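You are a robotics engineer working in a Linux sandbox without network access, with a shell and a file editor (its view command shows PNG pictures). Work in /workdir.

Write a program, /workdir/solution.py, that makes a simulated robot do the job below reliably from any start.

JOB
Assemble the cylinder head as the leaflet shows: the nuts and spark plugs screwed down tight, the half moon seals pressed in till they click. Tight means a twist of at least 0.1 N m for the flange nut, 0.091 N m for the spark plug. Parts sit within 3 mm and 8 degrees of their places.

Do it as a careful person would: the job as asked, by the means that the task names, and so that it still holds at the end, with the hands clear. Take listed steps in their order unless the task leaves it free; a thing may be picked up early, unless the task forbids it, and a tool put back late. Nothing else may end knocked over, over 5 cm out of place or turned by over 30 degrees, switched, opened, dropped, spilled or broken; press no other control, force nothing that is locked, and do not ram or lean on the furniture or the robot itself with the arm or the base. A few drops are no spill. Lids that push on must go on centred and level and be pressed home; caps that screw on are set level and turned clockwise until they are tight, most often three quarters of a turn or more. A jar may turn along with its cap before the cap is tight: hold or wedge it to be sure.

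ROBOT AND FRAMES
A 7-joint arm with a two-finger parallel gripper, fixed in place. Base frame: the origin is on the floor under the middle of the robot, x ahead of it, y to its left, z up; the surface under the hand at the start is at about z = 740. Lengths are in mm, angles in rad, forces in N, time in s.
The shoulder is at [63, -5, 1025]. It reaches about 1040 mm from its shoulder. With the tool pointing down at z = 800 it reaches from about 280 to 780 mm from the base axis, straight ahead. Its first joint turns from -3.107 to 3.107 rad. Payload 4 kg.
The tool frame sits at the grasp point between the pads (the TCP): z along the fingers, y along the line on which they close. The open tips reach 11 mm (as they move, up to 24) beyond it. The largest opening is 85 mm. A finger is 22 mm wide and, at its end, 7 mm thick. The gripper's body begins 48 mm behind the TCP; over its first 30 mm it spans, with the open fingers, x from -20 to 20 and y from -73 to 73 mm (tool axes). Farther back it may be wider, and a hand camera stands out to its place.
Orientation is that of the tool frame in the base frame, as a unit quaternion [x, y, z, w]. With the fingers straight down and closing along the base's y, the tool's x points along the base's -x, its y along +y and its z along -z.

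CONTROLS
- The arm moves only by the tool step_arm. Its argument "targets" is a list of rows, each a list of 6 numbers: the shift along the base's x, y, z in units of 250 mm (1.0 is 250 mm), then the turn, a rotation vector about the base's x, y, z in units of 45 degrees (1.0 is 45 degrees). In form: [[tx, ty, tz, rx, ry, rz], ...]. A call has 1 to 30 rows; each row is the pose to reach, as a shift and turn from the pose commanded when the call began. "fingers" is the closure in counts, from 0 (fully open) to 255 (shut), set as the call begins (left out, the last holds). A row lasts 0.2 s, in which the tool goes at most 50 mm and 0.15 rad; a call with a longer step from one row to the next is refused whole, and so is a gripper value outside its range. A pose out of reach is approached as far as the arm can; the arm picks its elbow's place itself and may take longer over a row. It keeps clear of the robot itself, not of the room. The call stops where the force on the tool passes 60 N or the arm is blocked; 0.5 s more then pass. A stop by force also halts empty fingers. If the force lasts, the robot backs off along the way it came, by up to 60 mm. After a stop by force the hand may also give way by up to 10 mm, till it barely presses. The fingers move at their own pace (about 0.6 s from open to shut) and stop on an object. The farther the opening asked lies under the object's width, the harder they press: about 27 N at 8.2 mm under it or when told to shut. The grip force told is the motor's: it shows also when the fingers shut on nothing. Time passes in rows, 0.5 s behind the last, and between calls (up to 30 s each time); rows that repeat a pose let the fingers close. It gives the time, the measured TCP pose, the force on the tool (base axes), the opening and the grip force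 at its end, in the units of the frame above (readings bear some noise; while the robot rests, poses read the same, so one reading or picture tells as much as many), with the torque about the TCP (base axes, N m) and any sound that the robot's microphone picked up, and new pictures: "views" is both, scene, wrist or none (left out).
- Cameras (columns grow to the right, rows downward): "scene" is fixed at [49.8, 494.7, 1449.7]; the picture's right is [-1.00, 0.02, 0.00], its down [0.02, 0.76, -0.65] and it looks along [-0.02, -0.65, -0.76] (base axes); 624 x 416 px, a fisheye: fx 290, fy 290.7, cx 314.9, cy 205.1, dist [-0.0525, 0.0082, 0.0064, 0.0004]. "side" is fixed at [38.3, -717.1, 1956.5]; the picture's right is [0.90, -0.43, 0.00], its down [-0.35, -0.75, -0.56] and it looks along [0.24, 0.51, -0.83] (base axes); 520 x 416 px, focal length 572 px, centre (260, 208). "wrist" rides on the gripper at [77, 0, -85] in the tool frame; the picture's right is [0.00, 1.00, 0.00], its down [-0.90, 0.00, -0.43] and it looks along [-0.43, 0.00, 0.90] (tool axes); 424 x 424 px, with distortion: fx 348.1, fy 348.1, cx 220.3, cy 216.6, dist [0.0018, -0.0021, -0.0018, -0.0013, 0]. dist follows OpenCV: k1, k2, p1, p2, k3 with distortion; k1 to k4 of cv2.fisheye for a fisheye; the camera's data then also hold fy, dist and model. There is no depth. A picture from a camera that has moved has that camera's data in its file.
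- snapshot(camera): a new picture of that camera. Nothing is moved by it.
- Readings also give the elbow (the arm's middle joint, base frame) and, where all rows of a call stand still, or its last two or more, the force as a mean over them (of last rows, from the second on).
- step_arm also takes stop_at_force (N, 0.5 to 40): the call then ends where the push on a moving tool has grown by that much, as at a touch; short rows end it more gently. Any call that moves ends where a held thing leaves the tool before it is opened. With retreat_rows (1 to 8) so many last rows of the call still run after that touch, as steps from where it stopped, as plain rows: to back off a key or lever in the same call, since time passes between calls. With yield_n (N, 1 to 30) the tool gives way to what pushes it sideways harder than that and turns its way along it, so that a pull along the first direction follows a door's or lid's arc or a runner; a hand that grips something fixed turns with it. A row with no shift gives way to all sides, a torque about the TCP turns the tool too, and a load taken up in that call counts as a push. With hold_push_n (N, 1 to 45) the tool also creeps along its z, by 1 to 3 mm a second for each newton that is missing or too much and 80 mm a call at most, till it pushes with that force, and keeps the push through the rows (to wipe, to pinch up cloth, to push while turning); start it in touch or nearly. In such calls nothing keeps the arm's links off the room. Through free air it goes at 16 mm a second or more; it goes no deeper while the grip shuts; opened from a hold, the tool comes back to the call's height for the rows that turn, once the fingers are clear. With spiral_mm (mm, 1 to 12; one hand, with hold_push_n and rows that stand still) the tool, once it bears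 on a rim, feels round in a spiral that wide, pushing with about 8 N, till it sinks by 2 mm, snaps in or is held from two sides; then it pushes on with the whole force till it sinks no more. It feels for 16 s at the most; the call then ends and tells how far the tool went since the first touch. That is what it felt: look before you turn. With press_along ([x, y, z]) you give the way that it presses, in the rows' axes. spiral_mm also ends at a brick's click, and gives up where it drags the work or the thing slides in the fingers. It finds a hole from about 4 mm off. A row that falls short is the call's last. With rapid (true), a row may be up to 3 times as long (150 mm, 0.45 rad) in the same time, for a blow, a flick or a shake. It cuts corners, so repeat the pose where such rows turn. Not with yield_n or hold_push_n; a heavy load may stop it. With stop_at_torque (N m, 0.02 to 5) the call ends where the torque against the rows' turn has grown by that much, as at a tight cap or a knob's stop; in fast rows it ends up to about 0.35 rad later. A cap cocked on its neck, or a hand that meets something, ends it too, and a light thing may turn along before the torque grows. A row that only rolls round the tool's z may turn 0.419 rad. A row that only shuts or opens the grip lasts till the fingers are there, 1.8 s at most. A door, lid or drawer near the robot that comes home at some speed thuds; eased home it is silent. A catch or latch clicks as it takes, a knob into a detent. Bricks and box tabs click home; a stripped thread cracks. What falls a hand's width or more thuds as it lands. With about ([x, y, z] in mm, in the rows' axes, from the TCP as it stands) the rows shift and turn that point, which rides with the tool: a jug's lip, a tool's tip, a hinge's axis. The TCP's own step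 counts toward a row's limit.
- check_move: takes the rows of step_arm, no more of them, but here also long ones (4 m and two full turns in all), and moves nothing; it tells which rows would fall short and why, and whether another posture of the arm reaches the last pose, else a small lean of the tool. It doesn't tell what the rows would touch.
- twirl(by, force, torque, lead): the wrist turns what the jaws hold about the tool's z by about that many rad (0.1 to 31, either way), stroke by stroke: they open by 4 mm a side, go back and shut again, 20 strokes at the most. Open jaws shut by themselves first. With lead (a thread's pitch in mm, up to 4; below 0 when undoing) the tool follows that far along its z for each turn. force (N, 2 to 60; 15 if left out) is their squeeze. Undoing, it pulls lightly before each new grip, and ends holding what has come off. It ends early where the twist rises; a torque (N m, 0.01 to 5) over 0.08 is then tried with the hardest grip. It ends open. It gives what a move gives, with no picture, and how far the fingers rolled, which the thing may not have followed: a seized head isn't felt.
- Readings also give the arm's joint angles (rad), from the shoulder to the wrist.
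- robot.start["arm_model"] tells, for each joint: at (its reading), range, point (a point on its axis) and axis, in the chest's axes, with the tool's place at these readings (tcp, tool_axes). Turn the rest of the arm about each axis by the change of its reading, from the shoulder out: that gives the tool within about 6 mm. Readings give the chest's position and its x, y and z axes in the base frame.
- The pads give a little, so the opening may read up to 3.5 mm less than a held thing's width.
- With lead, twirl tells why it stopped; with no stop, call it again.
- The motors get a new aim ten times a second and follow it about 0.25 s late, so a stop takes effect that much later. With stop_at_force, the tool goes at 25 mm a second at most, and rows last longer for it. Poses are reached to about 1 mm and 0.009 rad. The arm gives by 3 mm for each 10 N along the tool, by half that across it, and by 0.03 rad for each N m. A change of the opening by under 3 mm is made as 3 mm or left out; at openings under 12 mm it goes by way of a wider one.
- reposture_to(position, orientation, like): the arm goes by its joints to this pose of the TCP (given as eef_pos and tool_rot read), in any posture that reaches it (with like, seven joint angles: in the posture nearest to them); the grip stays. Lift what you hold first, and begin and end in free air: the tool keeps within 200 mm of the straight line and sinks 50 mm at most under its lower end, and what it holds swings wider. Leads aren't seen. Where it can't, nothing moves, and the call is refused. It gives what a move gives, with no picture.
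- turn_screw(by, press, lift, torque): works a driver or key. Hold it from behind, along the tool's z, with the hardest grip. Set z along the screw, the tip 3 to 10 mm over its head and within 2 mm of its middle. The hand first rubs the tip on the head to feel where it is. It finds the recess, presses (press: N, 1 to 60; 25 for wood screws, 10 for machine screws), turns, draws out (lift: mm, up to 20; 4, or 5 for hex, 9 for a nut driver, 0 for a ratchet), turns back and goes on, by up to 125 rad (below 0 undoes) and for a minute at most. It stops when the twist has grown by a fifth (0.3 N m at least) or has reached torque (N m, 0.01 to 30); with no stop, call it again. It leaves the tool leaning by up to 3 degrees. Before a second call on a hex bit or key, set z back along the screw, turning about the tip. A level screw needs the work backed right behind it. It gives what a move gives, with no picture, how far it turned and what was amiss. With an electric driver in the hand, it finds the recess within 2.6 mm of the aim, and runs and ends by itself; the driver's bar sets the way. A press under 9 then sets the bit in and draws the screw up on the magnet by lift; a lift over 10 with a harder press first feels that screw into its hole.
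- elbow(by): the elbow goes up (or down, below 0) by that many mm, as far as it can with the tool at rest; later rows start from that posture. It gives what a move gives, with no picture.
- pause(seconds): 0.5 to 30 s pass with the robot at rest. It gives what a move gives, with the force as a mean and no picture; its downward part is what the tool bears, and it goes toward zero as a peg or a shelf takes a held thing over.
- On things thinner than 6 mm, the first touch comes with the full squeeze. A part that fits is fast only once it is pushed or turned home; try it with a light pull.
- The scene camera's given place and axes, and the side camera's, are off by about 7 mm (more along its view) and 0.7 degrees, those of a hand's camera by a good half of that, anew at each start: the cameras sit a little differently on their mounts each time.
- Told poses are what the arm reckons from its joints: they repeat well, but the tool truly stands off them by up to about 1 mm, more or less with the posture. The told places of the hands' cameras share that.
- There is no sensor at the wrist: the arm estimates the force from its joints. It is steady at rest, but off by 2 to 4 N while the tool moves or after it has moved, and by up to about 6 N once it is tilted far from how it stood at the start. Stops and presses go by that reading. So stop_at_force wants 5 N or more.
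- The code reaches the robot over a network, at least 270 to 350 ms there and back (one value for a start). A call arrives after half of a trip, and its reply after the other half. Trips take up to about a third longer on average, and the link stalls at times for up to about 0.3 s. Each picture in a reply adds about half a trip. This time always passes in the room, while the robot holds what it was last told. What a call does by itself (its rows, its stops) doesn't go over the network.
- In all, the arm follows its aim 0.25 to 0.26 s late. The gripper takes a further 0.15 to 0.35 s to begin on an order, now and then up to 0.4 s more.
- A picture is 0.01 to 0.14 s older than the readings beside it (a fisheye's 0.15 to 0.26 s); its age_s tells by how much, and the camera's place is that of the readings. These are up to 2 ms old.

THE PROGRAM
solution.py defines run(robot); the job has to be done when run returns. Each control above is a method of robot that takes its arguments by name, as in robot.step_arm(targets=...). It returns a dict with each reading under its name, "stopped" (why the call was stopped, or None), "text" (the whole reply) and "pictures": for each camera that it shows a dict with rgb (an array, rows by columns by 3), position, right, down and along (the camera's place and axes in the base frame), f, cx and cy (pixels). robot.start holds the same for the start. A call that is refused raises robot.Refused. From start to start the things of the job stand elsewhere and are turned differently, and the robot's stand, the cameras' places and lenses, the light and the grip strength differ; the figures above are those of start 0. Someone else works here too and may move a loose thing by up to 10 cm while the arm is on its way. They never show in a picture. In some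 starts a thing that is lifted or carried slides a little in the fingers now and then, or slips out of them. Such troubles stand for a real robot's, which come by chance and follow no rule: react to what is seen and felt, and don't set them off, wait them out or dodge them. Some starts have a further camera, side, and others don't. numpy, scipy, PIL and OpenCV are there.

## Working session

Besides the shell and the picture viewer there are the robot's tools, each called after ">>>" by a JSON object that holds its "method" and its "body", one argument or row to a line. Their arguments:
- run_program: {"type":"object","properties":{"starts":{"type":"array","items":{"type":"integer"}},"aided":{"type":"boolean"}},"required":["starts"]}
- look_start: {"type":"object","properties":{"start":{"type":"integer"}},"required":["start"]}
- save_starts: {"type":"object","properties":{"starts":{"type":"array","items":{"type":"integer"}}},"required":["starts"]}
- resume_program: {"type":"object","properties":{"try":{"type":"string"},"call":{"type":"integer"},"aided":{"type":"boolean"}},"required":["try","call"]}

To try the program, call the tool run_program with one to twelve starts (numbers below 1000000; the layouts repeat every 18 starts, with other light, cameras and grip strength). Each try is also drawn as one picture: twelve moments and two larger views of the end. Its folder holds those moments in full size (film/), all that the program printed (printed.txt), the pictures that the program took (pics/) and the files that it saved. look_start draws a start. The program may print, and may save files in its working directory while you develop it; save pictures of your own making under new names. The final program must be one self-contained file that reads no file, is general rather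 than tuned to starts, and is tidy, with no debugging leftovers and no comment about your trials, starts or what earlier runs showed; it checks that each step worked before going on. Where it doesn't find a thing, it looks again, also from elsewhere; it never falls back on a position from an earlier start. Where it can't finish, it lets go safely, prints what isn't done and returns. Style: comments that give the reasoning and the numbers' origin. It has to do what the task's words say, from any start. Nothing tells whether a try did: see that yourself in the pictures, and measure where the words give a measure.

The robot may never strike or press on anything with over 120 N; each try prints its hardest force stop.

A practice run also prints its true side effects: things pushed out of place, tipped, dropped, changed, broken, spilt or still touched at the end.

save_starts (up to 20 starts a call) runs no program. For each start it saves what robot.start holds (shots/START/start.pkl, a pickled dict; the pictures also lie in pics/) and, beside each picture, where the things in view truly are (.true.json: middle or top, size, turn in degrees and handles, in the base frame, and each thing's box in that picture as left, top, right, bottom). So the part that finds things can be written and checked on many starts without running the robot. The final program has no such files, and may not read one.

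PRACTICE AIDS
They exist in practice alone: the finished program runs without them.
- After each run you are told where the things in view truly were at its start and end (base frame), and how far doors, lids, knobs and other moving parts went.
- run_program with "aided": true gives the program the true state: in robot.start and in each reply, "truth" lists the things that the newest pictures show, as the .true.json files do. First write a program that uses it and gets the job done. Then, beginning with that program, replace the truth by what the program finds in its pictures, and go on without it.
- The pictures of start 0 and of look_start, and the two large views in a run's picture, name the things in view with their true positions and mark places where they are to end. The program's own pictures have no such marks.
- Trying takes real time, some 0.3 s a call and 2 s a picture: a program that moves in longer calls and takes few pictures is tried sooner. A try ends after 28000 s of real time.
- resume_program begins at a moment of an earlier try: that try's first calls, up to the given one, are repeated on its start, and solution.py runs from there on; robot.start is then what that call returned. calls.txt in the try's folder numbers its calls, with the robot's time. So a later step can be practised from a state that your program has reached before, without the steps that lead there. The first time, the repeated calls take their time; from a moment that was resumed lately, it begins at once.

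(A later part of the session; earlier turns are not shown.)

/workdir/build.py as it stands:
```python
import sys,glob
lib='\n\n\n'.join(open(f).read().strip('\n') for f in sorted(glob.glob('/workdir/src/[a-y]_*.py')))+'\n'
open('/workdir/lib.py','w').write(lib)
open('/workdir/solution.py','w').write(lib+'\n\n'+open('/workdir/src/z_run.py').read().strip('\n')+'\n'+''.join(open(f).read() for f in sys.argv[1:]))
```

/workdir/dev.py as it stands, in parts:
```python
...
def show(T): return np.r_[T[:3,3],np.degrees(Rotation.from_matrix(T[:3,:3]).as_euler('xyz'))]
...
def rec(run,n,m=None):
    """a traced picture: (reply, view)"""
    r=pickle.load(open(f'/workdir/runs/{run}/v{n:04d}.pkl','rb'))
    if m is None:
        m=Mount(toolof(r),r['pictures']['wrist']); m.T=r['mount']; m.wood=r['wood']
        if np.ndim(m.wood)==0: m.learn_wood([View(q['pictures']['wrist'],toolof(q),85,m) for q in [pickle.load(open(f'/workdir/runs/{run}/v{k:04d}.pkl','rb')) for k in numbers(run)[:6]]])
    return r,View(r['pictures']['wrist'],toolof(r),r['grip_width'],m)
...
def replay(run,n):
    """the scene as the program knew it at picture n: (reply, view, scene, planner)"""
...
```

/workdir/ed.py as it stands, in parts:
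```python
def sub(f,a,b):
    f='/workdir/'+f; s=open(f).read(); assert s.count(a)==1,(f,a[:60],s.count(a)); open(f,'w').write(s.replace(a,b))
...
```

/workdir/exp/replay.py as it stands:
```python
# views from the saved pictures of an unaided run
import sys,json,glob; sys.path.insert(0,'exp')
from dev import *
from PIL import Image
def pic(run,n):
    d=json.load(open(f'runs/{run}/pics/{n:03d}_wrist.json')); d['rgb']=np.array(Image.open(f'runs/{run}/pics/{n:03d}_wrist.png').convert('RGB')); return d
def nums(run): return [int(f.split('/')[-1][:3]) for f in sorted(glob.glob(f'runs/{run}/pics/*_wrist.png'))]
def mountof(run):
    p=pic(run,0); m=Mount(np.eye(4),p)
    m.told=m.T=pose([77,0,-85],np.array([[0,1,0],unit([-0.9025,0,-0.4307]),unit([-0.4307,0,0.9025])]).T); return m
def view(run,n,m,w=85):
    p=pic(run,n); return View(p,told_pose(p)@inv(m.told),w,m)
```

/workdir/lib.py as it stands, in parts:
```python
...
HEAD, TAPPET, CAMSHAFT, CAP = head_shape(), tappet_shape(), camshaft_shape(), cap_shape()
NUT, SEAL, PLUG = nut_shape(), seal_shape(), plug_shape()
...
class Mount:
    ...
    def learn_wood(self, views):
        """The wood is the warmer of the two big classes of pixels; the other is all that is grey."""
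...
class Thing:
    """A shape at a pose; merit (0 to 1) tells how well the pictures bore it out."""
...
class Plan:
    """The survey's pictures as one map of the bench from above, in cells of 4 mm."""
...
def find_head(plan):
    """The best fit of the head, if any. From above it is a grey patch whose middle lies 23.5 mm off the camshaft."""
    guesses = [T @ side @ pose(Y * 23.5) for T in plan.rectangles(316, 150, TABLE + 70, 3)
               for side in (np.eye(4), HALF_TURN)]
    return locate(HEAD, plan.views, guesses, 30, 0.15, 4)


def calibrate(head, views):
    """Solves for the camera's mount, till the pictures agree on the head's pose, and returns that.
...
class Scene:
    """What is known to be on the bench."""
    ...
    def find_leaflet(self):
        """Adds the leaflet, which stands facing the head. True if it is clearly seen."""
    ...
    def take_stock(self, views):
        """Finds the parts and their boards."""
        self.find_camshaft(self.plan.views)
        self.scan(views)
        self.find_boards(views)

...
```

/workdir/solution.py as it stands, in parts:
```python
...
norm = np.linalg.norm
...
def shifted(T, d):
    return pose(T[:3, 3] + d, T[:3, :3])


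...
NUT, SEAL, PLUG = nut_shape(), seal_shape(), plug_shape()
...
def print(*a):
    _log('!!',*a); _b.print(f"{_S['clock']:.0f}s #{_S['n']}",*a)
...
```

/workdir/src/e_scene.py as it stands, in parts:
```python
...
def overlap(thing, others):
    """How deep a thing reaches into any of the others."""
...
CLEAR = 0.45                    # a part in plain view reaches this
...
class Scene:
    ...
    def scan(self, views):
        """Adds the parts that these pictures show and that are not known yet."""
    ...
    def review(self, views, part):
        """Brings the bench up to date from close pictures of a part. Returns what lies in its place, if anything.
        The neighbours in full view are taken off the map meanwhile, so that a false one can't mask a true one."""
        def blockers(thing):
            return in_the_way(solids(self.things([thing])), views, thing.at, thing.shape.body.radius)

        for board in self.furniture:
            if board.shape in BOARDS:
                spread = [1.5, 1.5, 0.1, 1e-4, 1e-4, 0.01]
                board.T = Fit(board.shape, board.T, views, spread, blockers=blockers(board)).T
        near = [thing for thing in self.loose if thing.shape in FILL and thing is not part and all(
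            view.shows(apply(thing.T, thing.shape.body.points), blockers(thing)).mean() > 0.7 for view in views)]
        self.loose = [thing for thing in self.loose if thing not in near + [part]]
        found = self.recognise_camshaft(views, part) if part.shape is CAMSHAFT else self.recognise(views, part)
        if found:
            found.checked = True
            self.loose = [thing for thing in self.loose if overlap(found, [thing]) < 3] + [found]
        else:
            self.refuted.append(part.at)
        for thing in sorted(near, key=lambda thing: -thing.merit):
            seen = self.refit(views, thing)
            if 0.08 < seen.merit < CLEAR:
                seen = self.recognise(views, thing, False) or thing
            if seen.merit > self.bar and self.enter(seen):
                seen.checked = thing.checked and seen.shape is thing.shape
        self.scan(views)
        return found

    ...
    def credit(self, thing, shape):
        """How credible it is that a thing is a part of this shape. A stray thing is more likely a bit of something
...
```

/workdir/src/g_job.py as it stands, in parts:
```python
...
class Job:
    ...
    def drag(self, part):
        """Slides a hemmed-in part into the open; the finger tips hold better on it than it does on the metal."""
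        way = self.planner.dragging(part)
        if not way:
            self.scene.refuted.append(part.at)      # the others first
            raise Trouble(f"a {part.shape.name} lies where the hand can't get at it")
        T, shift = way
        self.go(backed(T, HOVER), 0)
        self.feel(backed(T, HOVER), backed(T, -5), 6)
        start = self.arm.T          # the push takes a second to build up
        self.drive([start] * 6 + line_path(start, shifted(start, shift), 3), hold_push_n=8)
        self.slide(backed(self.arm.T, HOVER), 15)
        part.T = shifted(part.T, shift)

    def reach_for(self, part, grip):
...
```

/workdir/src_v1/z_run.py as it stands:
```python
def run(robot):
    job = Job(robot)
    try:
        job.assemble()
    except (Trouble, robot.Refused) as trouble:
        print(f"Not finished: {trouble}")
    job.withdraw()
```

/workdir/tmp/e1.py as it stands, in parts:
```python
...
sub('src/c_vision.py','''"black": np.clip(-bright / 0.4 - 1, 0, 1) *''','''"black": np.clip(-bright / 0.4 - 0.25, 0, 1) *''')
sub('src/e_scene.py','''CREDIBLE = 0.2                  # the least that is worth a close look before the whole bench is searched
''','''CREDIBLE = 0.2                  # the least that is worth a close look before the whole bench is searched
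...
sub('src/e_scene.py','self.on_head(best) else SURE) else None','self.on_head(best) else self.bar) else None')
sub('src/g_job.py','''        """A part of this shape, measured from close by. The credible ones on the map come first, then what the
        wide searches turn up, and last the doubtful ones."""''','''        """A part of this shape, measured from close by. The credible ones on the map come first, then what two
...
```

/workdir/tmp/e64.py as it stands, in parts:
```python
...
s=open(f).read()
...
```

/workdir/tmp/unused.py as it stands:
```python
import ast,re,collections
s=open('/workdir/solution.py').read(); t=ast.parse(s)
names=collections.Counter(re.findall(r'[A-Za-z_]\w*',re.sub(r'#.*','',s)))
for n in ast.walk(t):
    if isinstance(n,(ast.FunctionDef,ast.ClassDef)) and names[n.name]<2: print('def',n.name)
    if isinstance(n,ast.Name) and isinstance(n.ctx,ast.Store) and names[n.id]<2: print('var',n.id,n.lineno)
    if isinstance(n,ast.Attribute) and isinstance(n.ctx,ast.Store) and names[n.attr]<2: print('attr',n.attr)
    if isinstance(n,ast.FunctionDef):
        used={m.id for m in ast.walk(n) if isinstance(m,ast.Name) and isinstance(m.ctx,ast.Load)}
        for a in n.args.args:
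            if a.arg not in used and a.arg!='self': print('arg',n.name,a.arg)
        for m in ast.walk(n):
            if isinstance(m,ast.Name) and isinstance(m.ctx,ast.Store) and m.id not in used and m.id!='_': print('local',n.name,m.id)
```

```bash
cd /workdir && sed -n '/^#44 /,$p' runs/055_start223/log.txt | grep -v "fit " | cut -c1-230
```

```text
#44 186s go<look<look_closely 17 {'fingers': 0} [-441.8  166.5   67.9] F [-1.1  1.8 -0.1] w 85.3 PIC
   scan (0.0s cpu):
   review (0.5s cpu): was flange nut [ 301.2 -581.7  745.7    0.8    0.7   50.9] m0.52 TRUE d=[ 0.8 -0.3 -0.7] yaw -156.0 tilt 0 
       now flange nut [ 301.3 -581.7  745.5   -0.    -0.    54. ] m0.80 TRUE d=[ 0.7 -0.3 -0.5] yaw -156.0 tilt 0
#45 188s go<drag<_assemble 6 {'fingers': 255} [-426.5  161.6   54.4] F [ 0.5  2.7 -2. ] w 0.0 
#46 192s drag<_assemble 13 {'stop_at_force': 6} [-436.4  164.1   10.4] F [0.2 3.  1.2] w 0.0  stopped in row 13: the force on the tool changed by as much as was asked
#47 196s drag<_assemble 14 {'hold_push_n': 8} [-419.7  158.7    2.5] F [-5.1  2.4  4.1] w 0.0 
#48 197s drag<_assemble 3  [-406.7  153.9   42. ] F [ 0.1  2.8 -0.9] w 0.0 
#49 199s go<look<look_closely 6 {'fingers': 0} [-419.2  157.9   67.9] F [ 0.1  1.1 -0.8] w 85.3 PIC
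#50 203s go<look<look_closely 13 {'fingers': 0} [-427.3  169.2   67.8] F [-0.6  2.3 -1.2] w 85.3 PIC
   scan (0.3s cpu): flange nut [ 301.  -571.6  746.9   95.8    7.3  161.8] m0.71 TRUE d=[ 0.  -0.4  0.1] yaw 158.0 tilt 96
   review (0.6s cpu): was flange nut [ 307.2 -558.5  745.5   -0.    -0.    54. ] m0.80 TRUE d=[ -6.2 -13.5   1.5] yaw 158.0 tilt 96 
       now None
!! DRAG flange nut tilt 0 None None
#51 210s go<look<look_closely 28 {'fingers': 0} [ 335.2 -235.5   77.2] F [-2.1  1.5  1.5] w 85.3 PIC
#52 214s go<look<look_closely 13 {'fingers': 0} [ 354.4 -229.    80.3] F [-1.6  1.7 -0.6] w 85.3 PIC
   scan (0.1s cpu):
   review (2.1s cpu): was half moon seal [ 601.2  253.9  748.     5.     0.7 -165.1] m0.76 TRUE d=[-0.2  0.1  1. ] yaw -164.0 tilt 0 
       now half moon seal [600.8 254.3 748.7  -0.    0.1  15.5] m0.79 TRUE d=[ 0.2 -0.3  0.3] yaw -164.0 tilt 0
#53 219s go<drag<_assemble 9 {'fingers': 255} [ 335.3 -234.5   59.4] F [ 1.5  2.1 -1.6] w 0.0 
#54 222s drag<_assemble 13 {'stop_at_force': 6} [ 344.7 -230.    13.9] F [-0.7  1.7  2.2] w 0.0  stopped in row 13: the force on the tool changed by as much as was asked
#55 226s drag<_assemble 14 {'hold_push_n': 8} [ 327.5 -239.1    1.7] F [2.  1.  3.5] w 0.0 
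#56 228s drag<_assemble 3  [ 317.5 -244.4   43.2] F [ 0.5  2.1 -0.9] w 0.0 
#57 230s go<look<look_closely 9 {'fingers': 0} [ 333.9 -238.1   81. ] F [-1.6  3.2 -2.7] w 85.3 PIC
#58 235s go<look<look_closely 17 {'fingers': 0} [ 327.5 -239.6   81.1] F [-0.8  1.5 -0.3] w 85.3 PIC
   puzzle_out (16.8s cpu): [614.18 234.34 748.71] half moon seal [ 598.9  241.5  768.1  -19.7   -5.9 -175.6] m0.04 TRUE d=[ -2.9  26.5 -19.1] yaw -167.0 tilt 8
   scan (1.7s cpu): half moon seal [595.6 267.5 748.3  -7.9   0.1  13.3] m0.84 TRUE d=[0.4 0.5 0.7] yaw -167.0 tilt 8
   review (20.9s cpu): was half moon seal [614.2 234.3 748.7  -0.    0.1  15.5] m0.79 TRUE d=[-18.2  33.7   0.3] yaw -167.0 tilt 8 
       now None
!! DRAG half moon seal tilt 0 None None
#59 259s go<look<look_closely 13 {'fingers': 0} [ 212.2 -215.8   79.8] F [ 0.   1.8 -0.6] w 85.3 PIC
#60 265s go<look<look_closely 21 {'fingers': 0} [ 212.9 -209.8   80.6] F [-1.3  1.8  1.7] w 85.3 PIC
   scan (0.0s cpu):
   review (2.0s cpu): was half moon seal [603.9 112.9 748.7  24.7  -0.3  33.7] m0.78 TRUE d=[ 0.1 -0.9  0.3] yaw 33.0 tilt 22 
       now half moon seal [604.1 112.5 749.4  23.   -0.1  33.1] m0.72 TRUE d=[-0.1 -0.5 -0.4] yaw 33.0 tilt 22
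#61 273s go<drag<_assemble 25 {'fingers': 255} [ 197.2 -214.   151. ] F [-0.7  1.9 -1. ] w 0.0 
#62 276s go<drag<_assemble 10 {'fingers': 255} [ 192.7 -217.6   66.3] F [-1.1  0.  -0.1] w 0.0 
#63 279s drag<_assemble 13 {'stop_at_force': 6} [ 203.1 -216.    17. ] F [-2.   2.7 -0.3] w 0.0 
#64 283s drag<_assemble 14 {'hold_push_n': 8} [ 181.2 -220.5    4.4] F [-0.2  2.6  1.7] w 0.0 
#65 285s drag<_assemble 4  [ 173.1 -223.8   48.9] F [-1.1  1.6 -1.8] w 0.0 
#66 288s go<look<look_closely 10 {'fingers': 0} [ 183.8 -220.7   82. ] F [0.2 0.7 0.1] w 85.3 PIC
#67 294s go<look<look_closely 25 {'fingers': 0} [ 189.8 -217.9  163.3] F [-0.3  4.2 -0.3] w 85.3 
#68 296s go<look<look_closely 6 {'fingers': 0} [ 190.2 -217.6   81.3] F [0.2 0.9 0.9] w 85.3 PIC
   puzzle_out (16.1s cpu): [612.84  90.1  749.41] half moon seal [ 604.8  106.4  760.3 -146.7  -20.    20.6] m0.33 TRUE d=[ -0.8   6.6 -10.3] yaw 33.0 tilt 31
   scan (0.0s cpu):
   review (18.0s cpu): was half moon seal [612.8  90.1 749.4  23.   -0.1  33.1] m0.72 TRUE d=[-8.8 22.9  0.6] yaw 33.0 tilt 31 
       now half moon seal [ 604.8  106.4  758.4 -146.7  -20.    20.6] m0.33 TRUE d=[-0.8  6.6 -8.4] yaw 33.0 tilt 31
!! DRAG half moon seal tilt 23 [ 5.9 -1.6  9. ] 142.0
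!! The cylinder head is assembled.
#69 317s withdraw 8  [ 190.4 -217.2  309.6] F [-1.9  0.9 -1.9] w 85.3 
!! end
```

```bash
cd /workdir && cat tmp/v.py; ./py tmp/v.py 055_start223 49 50 57 58 67 68
```

```text
import sys; sys.path.insert(0,'exp')
from dev import *
from PIL import Image
run=sys.argv[1]; ims=[]
for n in map(int,sys.argv[2:]):
    r,v=rec(run,n); ims.append(draw(v,[(t.shape,t.T) for t in things(r)],z=2))
Image.fromarray(np.hstack(ims)).save('tmp/a.png')Traceback (most recent call last):
  File "/workdir/tmp/v.py", line 6, in <module>
    r,v=rec(run,n); ims.append(draw(v,[(t.shape,t.T) for t in things(r)],z=2))
        ~~~^^^^^^^
  File "/workdir/dev.py", line 34, in rec
    r=pickle.load(open(f'/workdir/runs/{run}/v{n:04d}.pkl','rb'))
                  ~~~~^^^^^^^^^^^^^^^^^^^^^^^^^^^^^^^^^^^^^^^^^^
FileNotFoundError: [Errno 2] No such file or directory: '/workdir/runs/055_start223/v0067.pkl'
```

```bash
cd /workdir && cat > tmp/e3.py <<'EOF'
from ed import *
sub('src/e_scene.py','''        if found:
            found.checked = True
''','''        if found and found.merit < CLEAR and any(thing.merit > CLEAR + 0.1 and overlap(found, [thing]) > 0
                                                 for thing in self.scan(views)):
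            found = None        # it was a misreading of a part that lies a little way off
        if found:
            found.checked = True
''')
sub('src/g_job.py','''        part.T = shifted(part.T, shift)
''','''        part.T = shifted(part.T, shift / 2)     # it may have slid, rolled or only rocked
''')
EOF
./py tmp/e3.py && ./py build.py && cat > exp/t74.py <<'EOF'
import sys; sys.path.insert(0,'exp')
from dev import *
run='055_start223'; r,v,sc,pl=replay(run,68); views=[rec(run,66)[1],v]
part=min(sc.loose,key=lambda t:norm(t.at-[612.8,90.1,749.4])); part.checked=True
f=sc.review(views,part); print(f and (show(f.T),f.merit)); print([(t.shape.name,show(t.T).round(1),round(t.merit,2),round(sc.credit(t,SEAL),2)) for t in sc.loose if t.shape is SEAL])
EOF
./py exp/t74.py; awk 'length>120' solution.py; ./py tmp/unused.py
```

```text
None
[('half moon seal', array([626.2, 521.6, 755.1,  64.8,  -2.6,   0.7]), np.float64(0.55), np.float64(-0.07)), ('half moon seal', array([595.6, 267.5, 748.3,  -7.9,   0.1,  13.3]), np.float64(0.84), np.float64(0.84)), ('half moon seal', array([603.5, 112.9, 749.7,  31.9,  -0.1,  33.1]), np.float64(0.67), np.float64(0.67))]
def run
```

```bash
cd /workdir && cat > exp/t75.py <<'EOF'
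import sys,os; sys.path.insert(0,'exp')
from replay import *
for run in sys.argv[1:]:
    run=os.path.basename(run); N=nums(run)[1:]; m=mountof(run)
    vs=[view(run,n,m) for n in N[:25]]
    m.learn_wood(vs[:6]); fit=find_head(Plan(vs[:6])); k=6
    if not fit or fit.match<.45: k=12; fit=find_head(Plan(vs[:12]))
    try: head=calibrate(fit.T,vs[k+5:k+9])
    except Trouble as e: print(run,e); continue
    sc=Scene(Plan(vs[:k+5]),Thing(HEAD,head)); sc.find_leaflet(); sc.take_stock(vs[:k+9])
    print(run,{s.name[-6:]:[round(float(sc.credit(t,s)),2) for t in sorted(sc.loose,key=lambda t:-sc.credit(t,s)) if t.shape is s] for s in (SEAL,TAPPET,CAP,PLUG)},flush=True)
EOF
R=($(ls -d runs/049_* runs/052_* runs/054_*)); A=(); B=(); for i in ${!R[@]}; do [ $((i%2)) = 0 ] && A+=(${R[$i]}) || B+=(${R[$i]}); done
export OMP_NUM_THREADS=1 OPENBLAS_NUM_THREADS=1; time (timeout 500 ./py exp/t75.py ${A[@]} > tmp/o1.txt & timeout 500 ./py exp/t75.py ${B[@]} > tmp/o2.txt; wait); cat tmp/o1.txt tmp/o2.txt
```

```text
049_start1014 {'n seal': [0.76, 0.74, -0.22], 'tappet': [0.67, 0.67, 0.65, 0.64], 'ng cap': [0.83, 0.83], 'k plug': [0.67, 0.65]}
049_start1016 {'n seal': [0.67, 0.61, -0.23], 'tappet': [0.73, 0.66, 0.65, 0.64], 'ng cap': [0.65, 0.6], 'k plug': [0.59, 0.58, -0.13]}
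049_start1018 {'n seal': [0.73, 0.64, -0.12, -0.26], 'tappet': [0.68, 0.64, 0.62, 0.58], 'ng cap': [0.62, 0.54], 'k plug': [0.62, 0.55]}
052_start1020 {'n seal': [0.7, 0.66, -0.25], 'tappet': [0.67, 0.64, 0.61, 0.59], 'ng cap': [0.76, 0.7], 'k plug': [0.59, 0.56, -0.04]}
052_start1022 {'n seal': [0.58, 0.52], 'tappet': [0.57, 0.52, 0.51, 0.49], 'ng cap': [0.49, 0.42], 'k plug': [0.48, 0.42]}
052_start1024 {'n seal': [0.61, 0.54, -0.24], 'tappet': [0.65, 0.62, 0.59, 0.55], 'ng cap': [0.65, 0.62], 'k plug': [0.52, 0.48, -0.27]}
054_start1026 {'n seal': [0.76, 0.74], 'tappet': [0.68, 0.66, 0.64, 0.57, -0.12, -0.33], 'ng cap': [0.73, 0.7], 'k plug': [0.61, 0.55, -0.23]}
054_start1028 {'n seal': [0.8, 0.75, -0.2], 'tappet': [0.73, 0.72, 0.71, 0.67], 'ng cap': [0.77, 0.75], 'k plug': [0.66, 0.66]}
054_start1030 {'n seal': [0.56, 0.49], 'tappet': [0.56, 0.53, 0.52, 0.45, -0.19], 'ng cap': [0.62, 0.52], 'k plug': [0.45, 0.41]}
049_start1015 {'n seal': [0.68, 0.63, -0.07], 'tappet': [0.69, 0.69, 0.66, 0.64], 'ng cap': [0.79, 0.65], 'k plug': [0.63, 0.57, -0.53]}
049_start1017 {'n seal': [0.67, 0.53, -0.15], 'tappet': [0.58, 0.57, 0.56, 0.54], 'ng cap': [0.52, 0.51, -0.34], 'k plug': [0.5, 0.49]}
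049_start1019 {'n seal': [0.73, 0.61, -0.27], 'tappet': [0.59, 0.59, 0.59, 0.55], 'ng cap': [0.63, 0.57], 'k plug': [0.54, 0.45, -inf]}
052_start1021 {'n seal': [0.75, 0.74, -0.21], 'tappet': [0.68, 0.67, 0.65, 0.65], 'ng cap': [0.8, 0.71, -0.31], 'k plug': [0.63, 0.63]}
052_start1023 {'n seal': [0.83, 0.83, -0.28], 'tappet': [0.7, 0.67, 0.66, 0.62], 'ng cap': [0.8, 0.78], 'k plug': [0.68, 0.65]}
052_start1025 {'n seal': [0.74, 0.7, -0.06], 'tappet': [0.74, 0.71, 0.69, 0.63, -0.18], 'ng cap': [0.62, 0.62], 'k plug': [0.63, 0.56]}
054_start1027 {'n seal': [0.61, 0.49, -0.14], 'tappet': [0.63, 0.6, 0.53, 0.48], 'ng cap': [0.55, 0.51, -0.59], 'k plug': [0.52, 0.51]}
054_start1029 {'n seal': [0.79, 0.76], 'tappet': [0.7, 0.67, 0.66, 0.65], 'ng cap': [0.81, 0.7], 'k plug': [0.67, 0.6]}
054_start1031 {'n seal': [0.73, 0.62, -0.08], 'tappet': [0.65, 0.63, 0.63, 0.62], 'ng cap': [0.73, 0.71], 'k plug': [0.58, 0.57, -0.67]}
real	3m38.048s
user	6m54.804s
sys	0m0.944s
```

```bash
cd /workdir && ./py build.py && cp solution.py tmp/solution_1320.py && grep -c "development\|_log\|pickle" solution.py; tail -12 solution.py
```

```text
0
        names = collections.Counter(shape.name for shape, _ in STEPS[done:])
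        return ", ".join(f"{count} x {name}" for name, count in names.items())


def run(robot):
    job = Job(robot)
    try:
        job.assemble()
        print("The cylinder head is assembled.")
    except Exception as trouble:        # whatever the cause, the hand lets go safely
        print(f"Not finished: {trouble}. Still to fit: {job.left_to_do()}.")
    job.withdraw()
```

>>> {"method": "run_program", "body": {
  "starts": [1032,1033,1034,1035,1036,1037]
}}

```text
start 1032: the program ran to its end; ended at 1903 s after 300 calls; force stops 0; side effects: none; picture: runs/056_start1032/film.png
truly, at the start (base frame, mm): cylinder head middle [486.0, 321.0, 803.0], turned -45.0 degrees; bucket tappet middle [191.0, 537.0, 761.0], turned -45.0 degrees; bucket tappet middle [221.0, 504.0, 761.0], turned -145.0 degrees; bucket tappet middle [237.0, 583.0, 761.0], turned -45.0 degrees; bucket tappet middle [278.0, 548.0, 761.0], turned 56.0 degrees; camshaft middle [626.0, 152.0, 781.0], turned 45.0 degrees; cam bearing cap middle [837.0, 119.0, 754.0], turned -126.0 degrees; cam bearing cap middle [791.0, 160.0, 758.0], turned 137.0 degrees; flange nut middle [629.0, 82.0, 754.0], turned -54.0 degrees; flange nut middle [599.0, -56.0, 745.0], turned -34.0 degrees; flange nut middle [469.0, 55.0, 745.0], turned -19.0 degrees; flange nut middle [752.0, 81.0, 754.0], turned -2.0 degrees; spark plug middle [138.0, 484.0, 782.0], turned -45.0 degrees; spark plug middle [187.0, 435.0, 782.0], turned -45.0 degrees; half moon seal middle [338.0, 717.0, 749.0], turned 164.0 degrees; half moon seal middle [150.0, 383.0, 749.0], turned 64.0 degrees
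truly, at the end (base frame, mm): cylinder head middle [486.0, 321.0, 803.0], turned -45.0 degrees; bucket tappet middle [536.0, 304.0, 813.0], turned -165.0 degrees; bucket tappet middle [471.0, 371.0, 813.0], turned 81.0 degrees; bucket tappet middle [576.0, 265.0, 813.0], turned -158.0 degrees; bucket tappet middle [431.0, 411.0, 813.0], turned 125.0 degrees; camshaft middle [503.0, 338.0, 838.0], turned 135.0 degrees; cam bearing cap middle [451.0, 391.0, 847.0], turned 135.0 degrees; cam bearing cap middle [556.0, 284.0, 847.0], turned 134.0 degrees; flange nut middle [538.0, 266.0, 862.0], turned -94.0 degrees; flange nut middle [574.0, 302.0, 862.0], turned -111.0 degrees; flange nut middle [469.0, 408.0, 862.0], turned 26.0 degrees; flange nut middle [433.0, 373.0, 862.0], turned 27.0 degrees; spark plug middle [400.0, 320.0, 827.0], turned -75.0 degrees; spark plug middle [484.0, 234.0, 827.0], turned -107.0 degrees; half moon seal middle [609.0, 230.0, 830.0], turned 134.0 degrees; half moon seal middle [397.0, 445.0, 830.0], turned -45.0 degrees
The cylinder head is assembled.

start 1033: the program ran to its end; ended at 1943 s after 313 calls; force stops 0; side effects: none; picture: runs/056_start1033/film.png
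truly, at the start (base frame, mm): cylinder head middle [441.0, -119.0, 803.0], turned 97.0 degrees; bucket tappet middle [416.0, 195.0, 761.0], turned -89.0 degrees; bucket tappet middle [402.0, 138.0, 761.0], turned -171.0 degrees; bucket tappet middle [481.0, 196.0, 761.0], turned -89.0 degrees; bucket tappet middle [481.0, 126.0, 761.0], turned -89.0 degrees; camshaft middle [450.0, -385.0, 781.0], turned 0.0 degrees; cam bearing cap middle [588.0, -519.0, 758.0], turned 33.0 degrees; cam bearing cap middle [467.0, -583.0, 749.0], turned 63.0 degrees; flange nut middle [433.0, -456.0, 754.0], turned -77.0 degrees; flange nut middle [390.0, -630.0, 745.0], turned -159.0 degrees; flange nut middle [301.0, -582.0, 745.0], turned -156.0 degrees; flange nut middle [461.0, -497.0, 754.0], turned 140.0 degrees; spark plug middle [341.0, 195.0, 782.0], turned -89.0 degrees; spark plug middle [341.0, 125.0, 782.0], turned -89.0 degrees; half moon seal middle [601.0, 254.0, 749.0], turned -164.0 degrees; half moon seal middle [604.0, 112.0, 749.0], turned 33.0 degrees
truly, at the end (base frame, mm): cylinder head middle [441.0, -119.0, 803.0], turned 97.0 degrees; bucket tappet middle [412.0, -75.0, 813.0], turned 153.0 degrees; bucket tappet middle [423.0, -168.0, 813.0], turned 78.0 degrees; bucket tappet middle [405.0, -19.0, 813.0], turned 158.0 degrees; bucket tappet middle [429.0, -224.0, 813.0], turned 171.0 degrees; camshaft middle [417.0, -121.0, 838.0], turned 97.0 degrees; cam bearing cap middle [426.0, -197.0, 847.0], turned 97.0 degrees; cam bearing cap middle [408.0, -48.0, 847.0], turned 97.0 degrees; flange nut middle [451.0, -193.0, 862.0], turned -96.0 degrees; flange nut middle [433.0, -44.0, 862.0], turned -131.0 degrees; flange nut middle [383.0, -50.0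, 862.0], turned -132.0 degrees; flange nut middle [401.0, -199.0, 862.0], turned 168.0 degrees; spark plug middle [509.0, -171.0, 827.0], turned -144.0 degrees; spark plug middle [495.0, -52.0, 827.0], turned -113.0 degrees; half moon seal middle [435.0, -271.0, 830.0], turned 97.0 degrees; half moon seal middle [399.0, 28.0, 830.0], turned 97.0 degrees
The bearing cap is not home yet.
The cylinder head is assembled.

start 1034: the program ran to its end; ended at 1883 s after 289 calls; force stops 0; side effects: none; picture: runs/056_start1034/film.png
truly, at the start (base frame, mm): cylinder head middle [370.0, 342.0, 803.0], turned -57.0 degrees; bucket tappet middle [146.0, 565.0, 761.0], turned -124.0 degrees; bucket tappet middle [205.0, 523.0, 761.0], turned -45.0 degrees; bucket tappet middle [202.0, 619.0, 761.0], turned -45.0 degrees; bucket tappet middle [231.0, 567.0, 761.0], turned 75.0 degrees; camshaft middle [590.0, 187.0, 781.0], turned 45.0 degrees; cam bearing cap middle [718.0, 87.0, 756.0], turned 18.0 degrees; cam bearing cap middle [683.0, -8.0, 749.0], turned 133.0 degrees; flange nut middle [651.0, 156.0, 754.0], turned -45.0 degrees; flange nut middle [784.0, 187.0, 754.0], turned 47.0 degrees; flange nut middle [463.0, 149.0, 745.0], turned 53.0 degrees; flange nut middle [752.0, 218.0, 754.0], turned -17.0 degrees; spark plug middle [103.0, 520.0, 782.0], turned -45.0 degrees; spark plug middle [152.0, 470.0, 782.0], turned -45.0 degrees; half moon seal middle [474.0, 445.0, 749.0], turned 32.0 degrees; half moon seal middle [27.0, 550.0, 749.0], turned -180.0 degrees
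truly, at the end (base frame, mm): cylinder head middle [370.0, 342.0, 803.0], turned -57.0 degrees; bucket tappet middle [447.0, 269.0, 813.0], turned -82.0 degrees; bucket tappet middle [416.0, 316.0, 813.0], turned 3.0 degrees; bucket tappet middle [334.0, 442.0, 813.0], turned -1.0 degrees; bucket tappet middle [366.0, 394.0, 813.0], turned 121.0 degrees; camshaft middle [390.0, 355.0, 838.0], turned 123.0 degrees; cam bearing cap middle [350.0, 418.0, 847.0], turned 123.0 degrees; cam bearing cap middle [431.0, 293.0, 847.0], turned -57.0 degrees; flange nut middle [371.0, 432.0, 862.0], turned 13.0 degrees; flange nut middle [410.0, 278.0, 862.0], turned 76.0 degrees; flange nut middle [452.0, 306.0, 862.0], turned 135.0 degrees; flange nut middle [329.0, 404.0, 862.0], turned 17.0 degrees; spark plug middle [286.0, 359.0, 827.0], turned -47.0 degrees; spark plug middle [351.0, 258.0, 827.0], turned -72.0 degrees; half moon seal middle [473.0, 228.0, 830.0], turned -57.0 degrees; half moon seal middle [309.0, 482.0, 830.0], turned 122.0 degrees
The cylinder head is assembled.

start 1035: the program ran to its end; ended at 2039 s after 338 calls; force stops 0; side effects: none; picture: runs/056_start1035/film.png
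truly, at the start (base frame, mm): cylinder head middle [443.0, 21.0, 803.0], turned -88.0 degrees; bucket tappet middle [407.0, 336.0, 761.0], turned 93.0 degrees; bucket tappet middle [417.0, 293.0, 761.0], turned -91.0 degrees; bucket tappet middle [486.0, 348.0, 761.0], turned -102.0 degrees; bucket tappet middle [482.0, 292.0, 761.0], turned -91.0 degrees; camshaft middle [450.0, -235.0, 781.0], turned 0.0 degrees; cam bearing cap middle [307.0, 45.0, 749.0], turned -53.0 degrees; cam bearing cap middle [570.0, -457.0, 749.0], turned -142.0 degrees; flange nut middle [426.0, -311.0, 754.0], turned 111.0 degrees; flange nut middle [356.0, -176.0, 745.0], turned -174.0 degrees; flange nut middle [502.0, -450.0, 745.0], turned -123.0 degrees; flange nut middle [280.0, -259.0, 745.0], turned -137.0 degrees; spark plug middle [343.0, 364.0, 782.0], turned -91.0 degrees; spark plug middle [342.0, 294.0, 782.0], turned -91.0 degrees; half moon seal middle [561.0, 108.0, 749.0], turned -144.0 degrees; half moon seal middle [376.0, 229.0, 749.0], turned 134.0 degrees
truly, at the end (base frame, mm): cylinder head middle [443.0, 21.0, 803.0], turned -87.0 degrees; bucket tappet middle [469.0, -25.0, 813.0], turned -59.0 degrees; bucket tappet middle [471.0, -81.0, 813.0], turned 146.0 degrees; bucket tappet middle [463.0, 125.0, 813.0], turned -52.0 degrees; bucket tappet middle [465.0, 69.0, 813.0], turned -33.0 degrees; camshaft middle [467.0, 22.0, 838.0], turned 93.0 degrees; cam bearing cap middle [464.0, 97.0, 847.0], turned -87.0 degrees; cam bearing cap middle [471.0, -53.0, 847.0], turned 93.0 degrees; flange nut middle [489.0, 98.0, 862.0], turned 104.0 degrees; flange nut middle [445.0, -54.0, 862.0], turned -135.0 degrees; flange nut middle [439.0, 96.0, 862.0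], turned -75.0 degrees; flange nut middle [495.0, -52.0, 862.0], turned -136.0 degrees; spark plug middle [384.0, -42.0, 827.0], turned -144.0 degrees; spark plug middle [379.0, 78.0, 827.0], turned -147.0 degrees; half moon seal middle [460.0, 173.0, 830.0], turned 93.0 degrees; half moon seal middle [474.0, -129.0, 830.0], turned 93.0 degrees
Trying again: the flange nut slipped out of the jaws.
Trying again: the half moon seal slipped out of the jaws.
The cylinder head is assembled.

start 1036: the program ran to its end; ended at 1959 s after 303 calls; force stops 0; side effects: none; picture: runs/056_start1036/film.png
truly, at the start (base frame, mm): cylinder head middle [464.0, 230.0, 803.0], turned -49.0 degrees; bucket tappet middle [256.0, 477.0, 761.0], turned -51.0 degrees; bucket tappet middle [300.0, 422.0, 761.0], turned -51.0 degrees; bucket tappet middle [307.0, 518.0, 761.0], turned -51.0 degrees; bucket tappet middle [351.0, 463.0, 761.0], turned -51.0 degrees; camshaft middle [696.0, 81.0, 781.0], turned 45.0 degrees; cam bearing cap middle [544.0, 25.0, 749.0], turned 115.0 degrees; cam bearing cap middle [885.0, 130.0, 749.0], turned 45.0 degrees; flange nut middle [750.0, 6.0, 754.0], turned 104.0 degrees; flange nut middle [680.0, -24.0, 754.0], turned 84.0 degrees; flange nut middle [652.0, -138.0, 745.0], turned -30.0 degrees; flange nut middle [729.0, -149.0, 745.0], turned 23.0 degrees; spark plug middle [198.0, 430.0, 782.0], turned -51.0 degrees; spark plug middle [242.0, 375.0, 782.0], turned -51.0 degrees; half moon seal middle [390.0, 547.0, 758.0], turned -107.0 degrees; half moon seal middle [362.0, 599.0, 758.0], turned -10.0 degrees
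truly, at the end (base frame, mm): cylinder head middle [464.0, 230.0, 803.0], turned -49.0 degrees; bucket tappet middle [514.0, 211.0, 813.0], turned -162.0 degrees; bucket tappet middle [414.0, 323.0, 813.0], turned 24.0 degrees; bucket tappet middle [550.0, 168.0, 813.0], turned -157.0 degrees; bucket tappet middle [452.0, 281.0, 813.0], turned -165.0 degrees; camshaft middle [483.0, 246.0, 838.0], turned 131.0 degrees; cam bearing cap middle [434.0, 302.0, 847.0], turned 131.0 degrees; cam bearing cap middle [532.0, 189.0, 847.0], turned 131.0 degrees; flange nut middle [551.0, 206.0, 862.0], turned 83.0 degrees; flange nut middle [513.0, 173.0, 862.0], turned 61.0 degrees; flange nut middle [414.0, 286.0, 862.0], turned -35.0 degrees; flange nut middle [452.0, 319.0, 862.0], turned 23.0 degrees; spark plug middle [458.0, 144.0, 827.0], turned -102.0 degrees; spark plug middle [378.0, 234.0, 827.0], turned -78.0 degrees; half moon seal middle [582.0, 132.0, 830.0], turned -49.0 degrees; half moon seal middle [383.0, 359.0, 830.0], turned -49.0 degrees
The cylinder head is assembled.

start 1037: the program ran to its end; ended at 1917 s after 295 calls; force stops 0; side effects: none; picture: runs/056_start1037/film.png
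truly, at the start (base frame, mm): cylinder head middle [403.0, 346.0, 803.0], turned -45.0 degrees; bucket tappet middle [164.0, 567.0, 761.0], turned -55.0 degrees; bucket tappet middle [205.0, 510.0, 761.0], turned -55.0 degrees; bucket tappet middle [217.0, 605.0, 761.0], turned -55.0 degrees; bucket tappet middle [234.0, 547.0, 761.0], turned -31.0 degrees; camshaft middle [590.0, 187.0, 781.0], turned 45.0 degrees; cam bearing cap middle [290.0, 257.0, 749.0], turned -39.0 degrees; cam bearing cap middle [749.0, -2.0, 749.0], turned 53.0 degrees; flange nut middle [659.0, 178.0, 754.0], turned 160.0 degrees; flange nut middle [545.0, -5.0, 745.0], turned 78.0 degrees; flange nut middle [690.0, -38.0, 745.0], turned 102.0 degrees; flange nut middle [567.0, 375.0, 745.0], turned -170.0 degrees; spark plug middle [103.0, 524.0, 782.0], turned -55.0 degrees; spark plug middle [144.0, 467.0, 782.0], turned -55.0 degrees; half moon seal middle [234.0, 460.0, 752.0], turned -143.0 degrees; half moon seal middle [170.0, 343.0, 749.0], turned -131.0 degrees
truly, at the end (base frame, mm): cylinder head middle [403.0, 347.0, 803.0], turned -45.0 degrees; bucket tappet middle [453.0, 331.0, 813.0], turned -178.0 degrees; bucket tappet middle [347.0, 437.0, 813.0], turned 2.0 degrees; bucket tappet middle [387.0, 397.0, 813.0], turned -1.0 degrees; bucket tappet middle [493.0, 291.0, 813.0], turned -169.0 degrees; camshaft middle [420.0, 363.0, 838.0], turned 135.0 degrees; cam bearing cap middle [367.0, 417.0, 847.0], turned -45.0 degrees; cam bearing cap middle [473.0, 311.0, 847.0], turned -45.0 degrees; flange nut middle [349.0, 399.0, 862.0], turned -150.0 degrees; flange nut middle [491.0, 328.0, 862.0], turned 26.0 degrees; flange nut middle [385.0, 434.0, 862.0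], turned 149.0 degrees; flange nut middle [455.0, 293.0, 862.0], turned 149.0 degrees; spark plug middle [317.0, 345.0, 827.0], turned -104.0 degrees; spark plug middle [402.0, 260.0, 827.0], turned -75.0 degrees; half moon seal middle [527.0, 257.0, 830.0], turned 135.0 degrees; half moon seal middle [313.0, 470.0, 830.0], turned 135.0 degrees
Trying again: the jaws did not shut on the tappet as they should.
The cylinder head is assembled.
```

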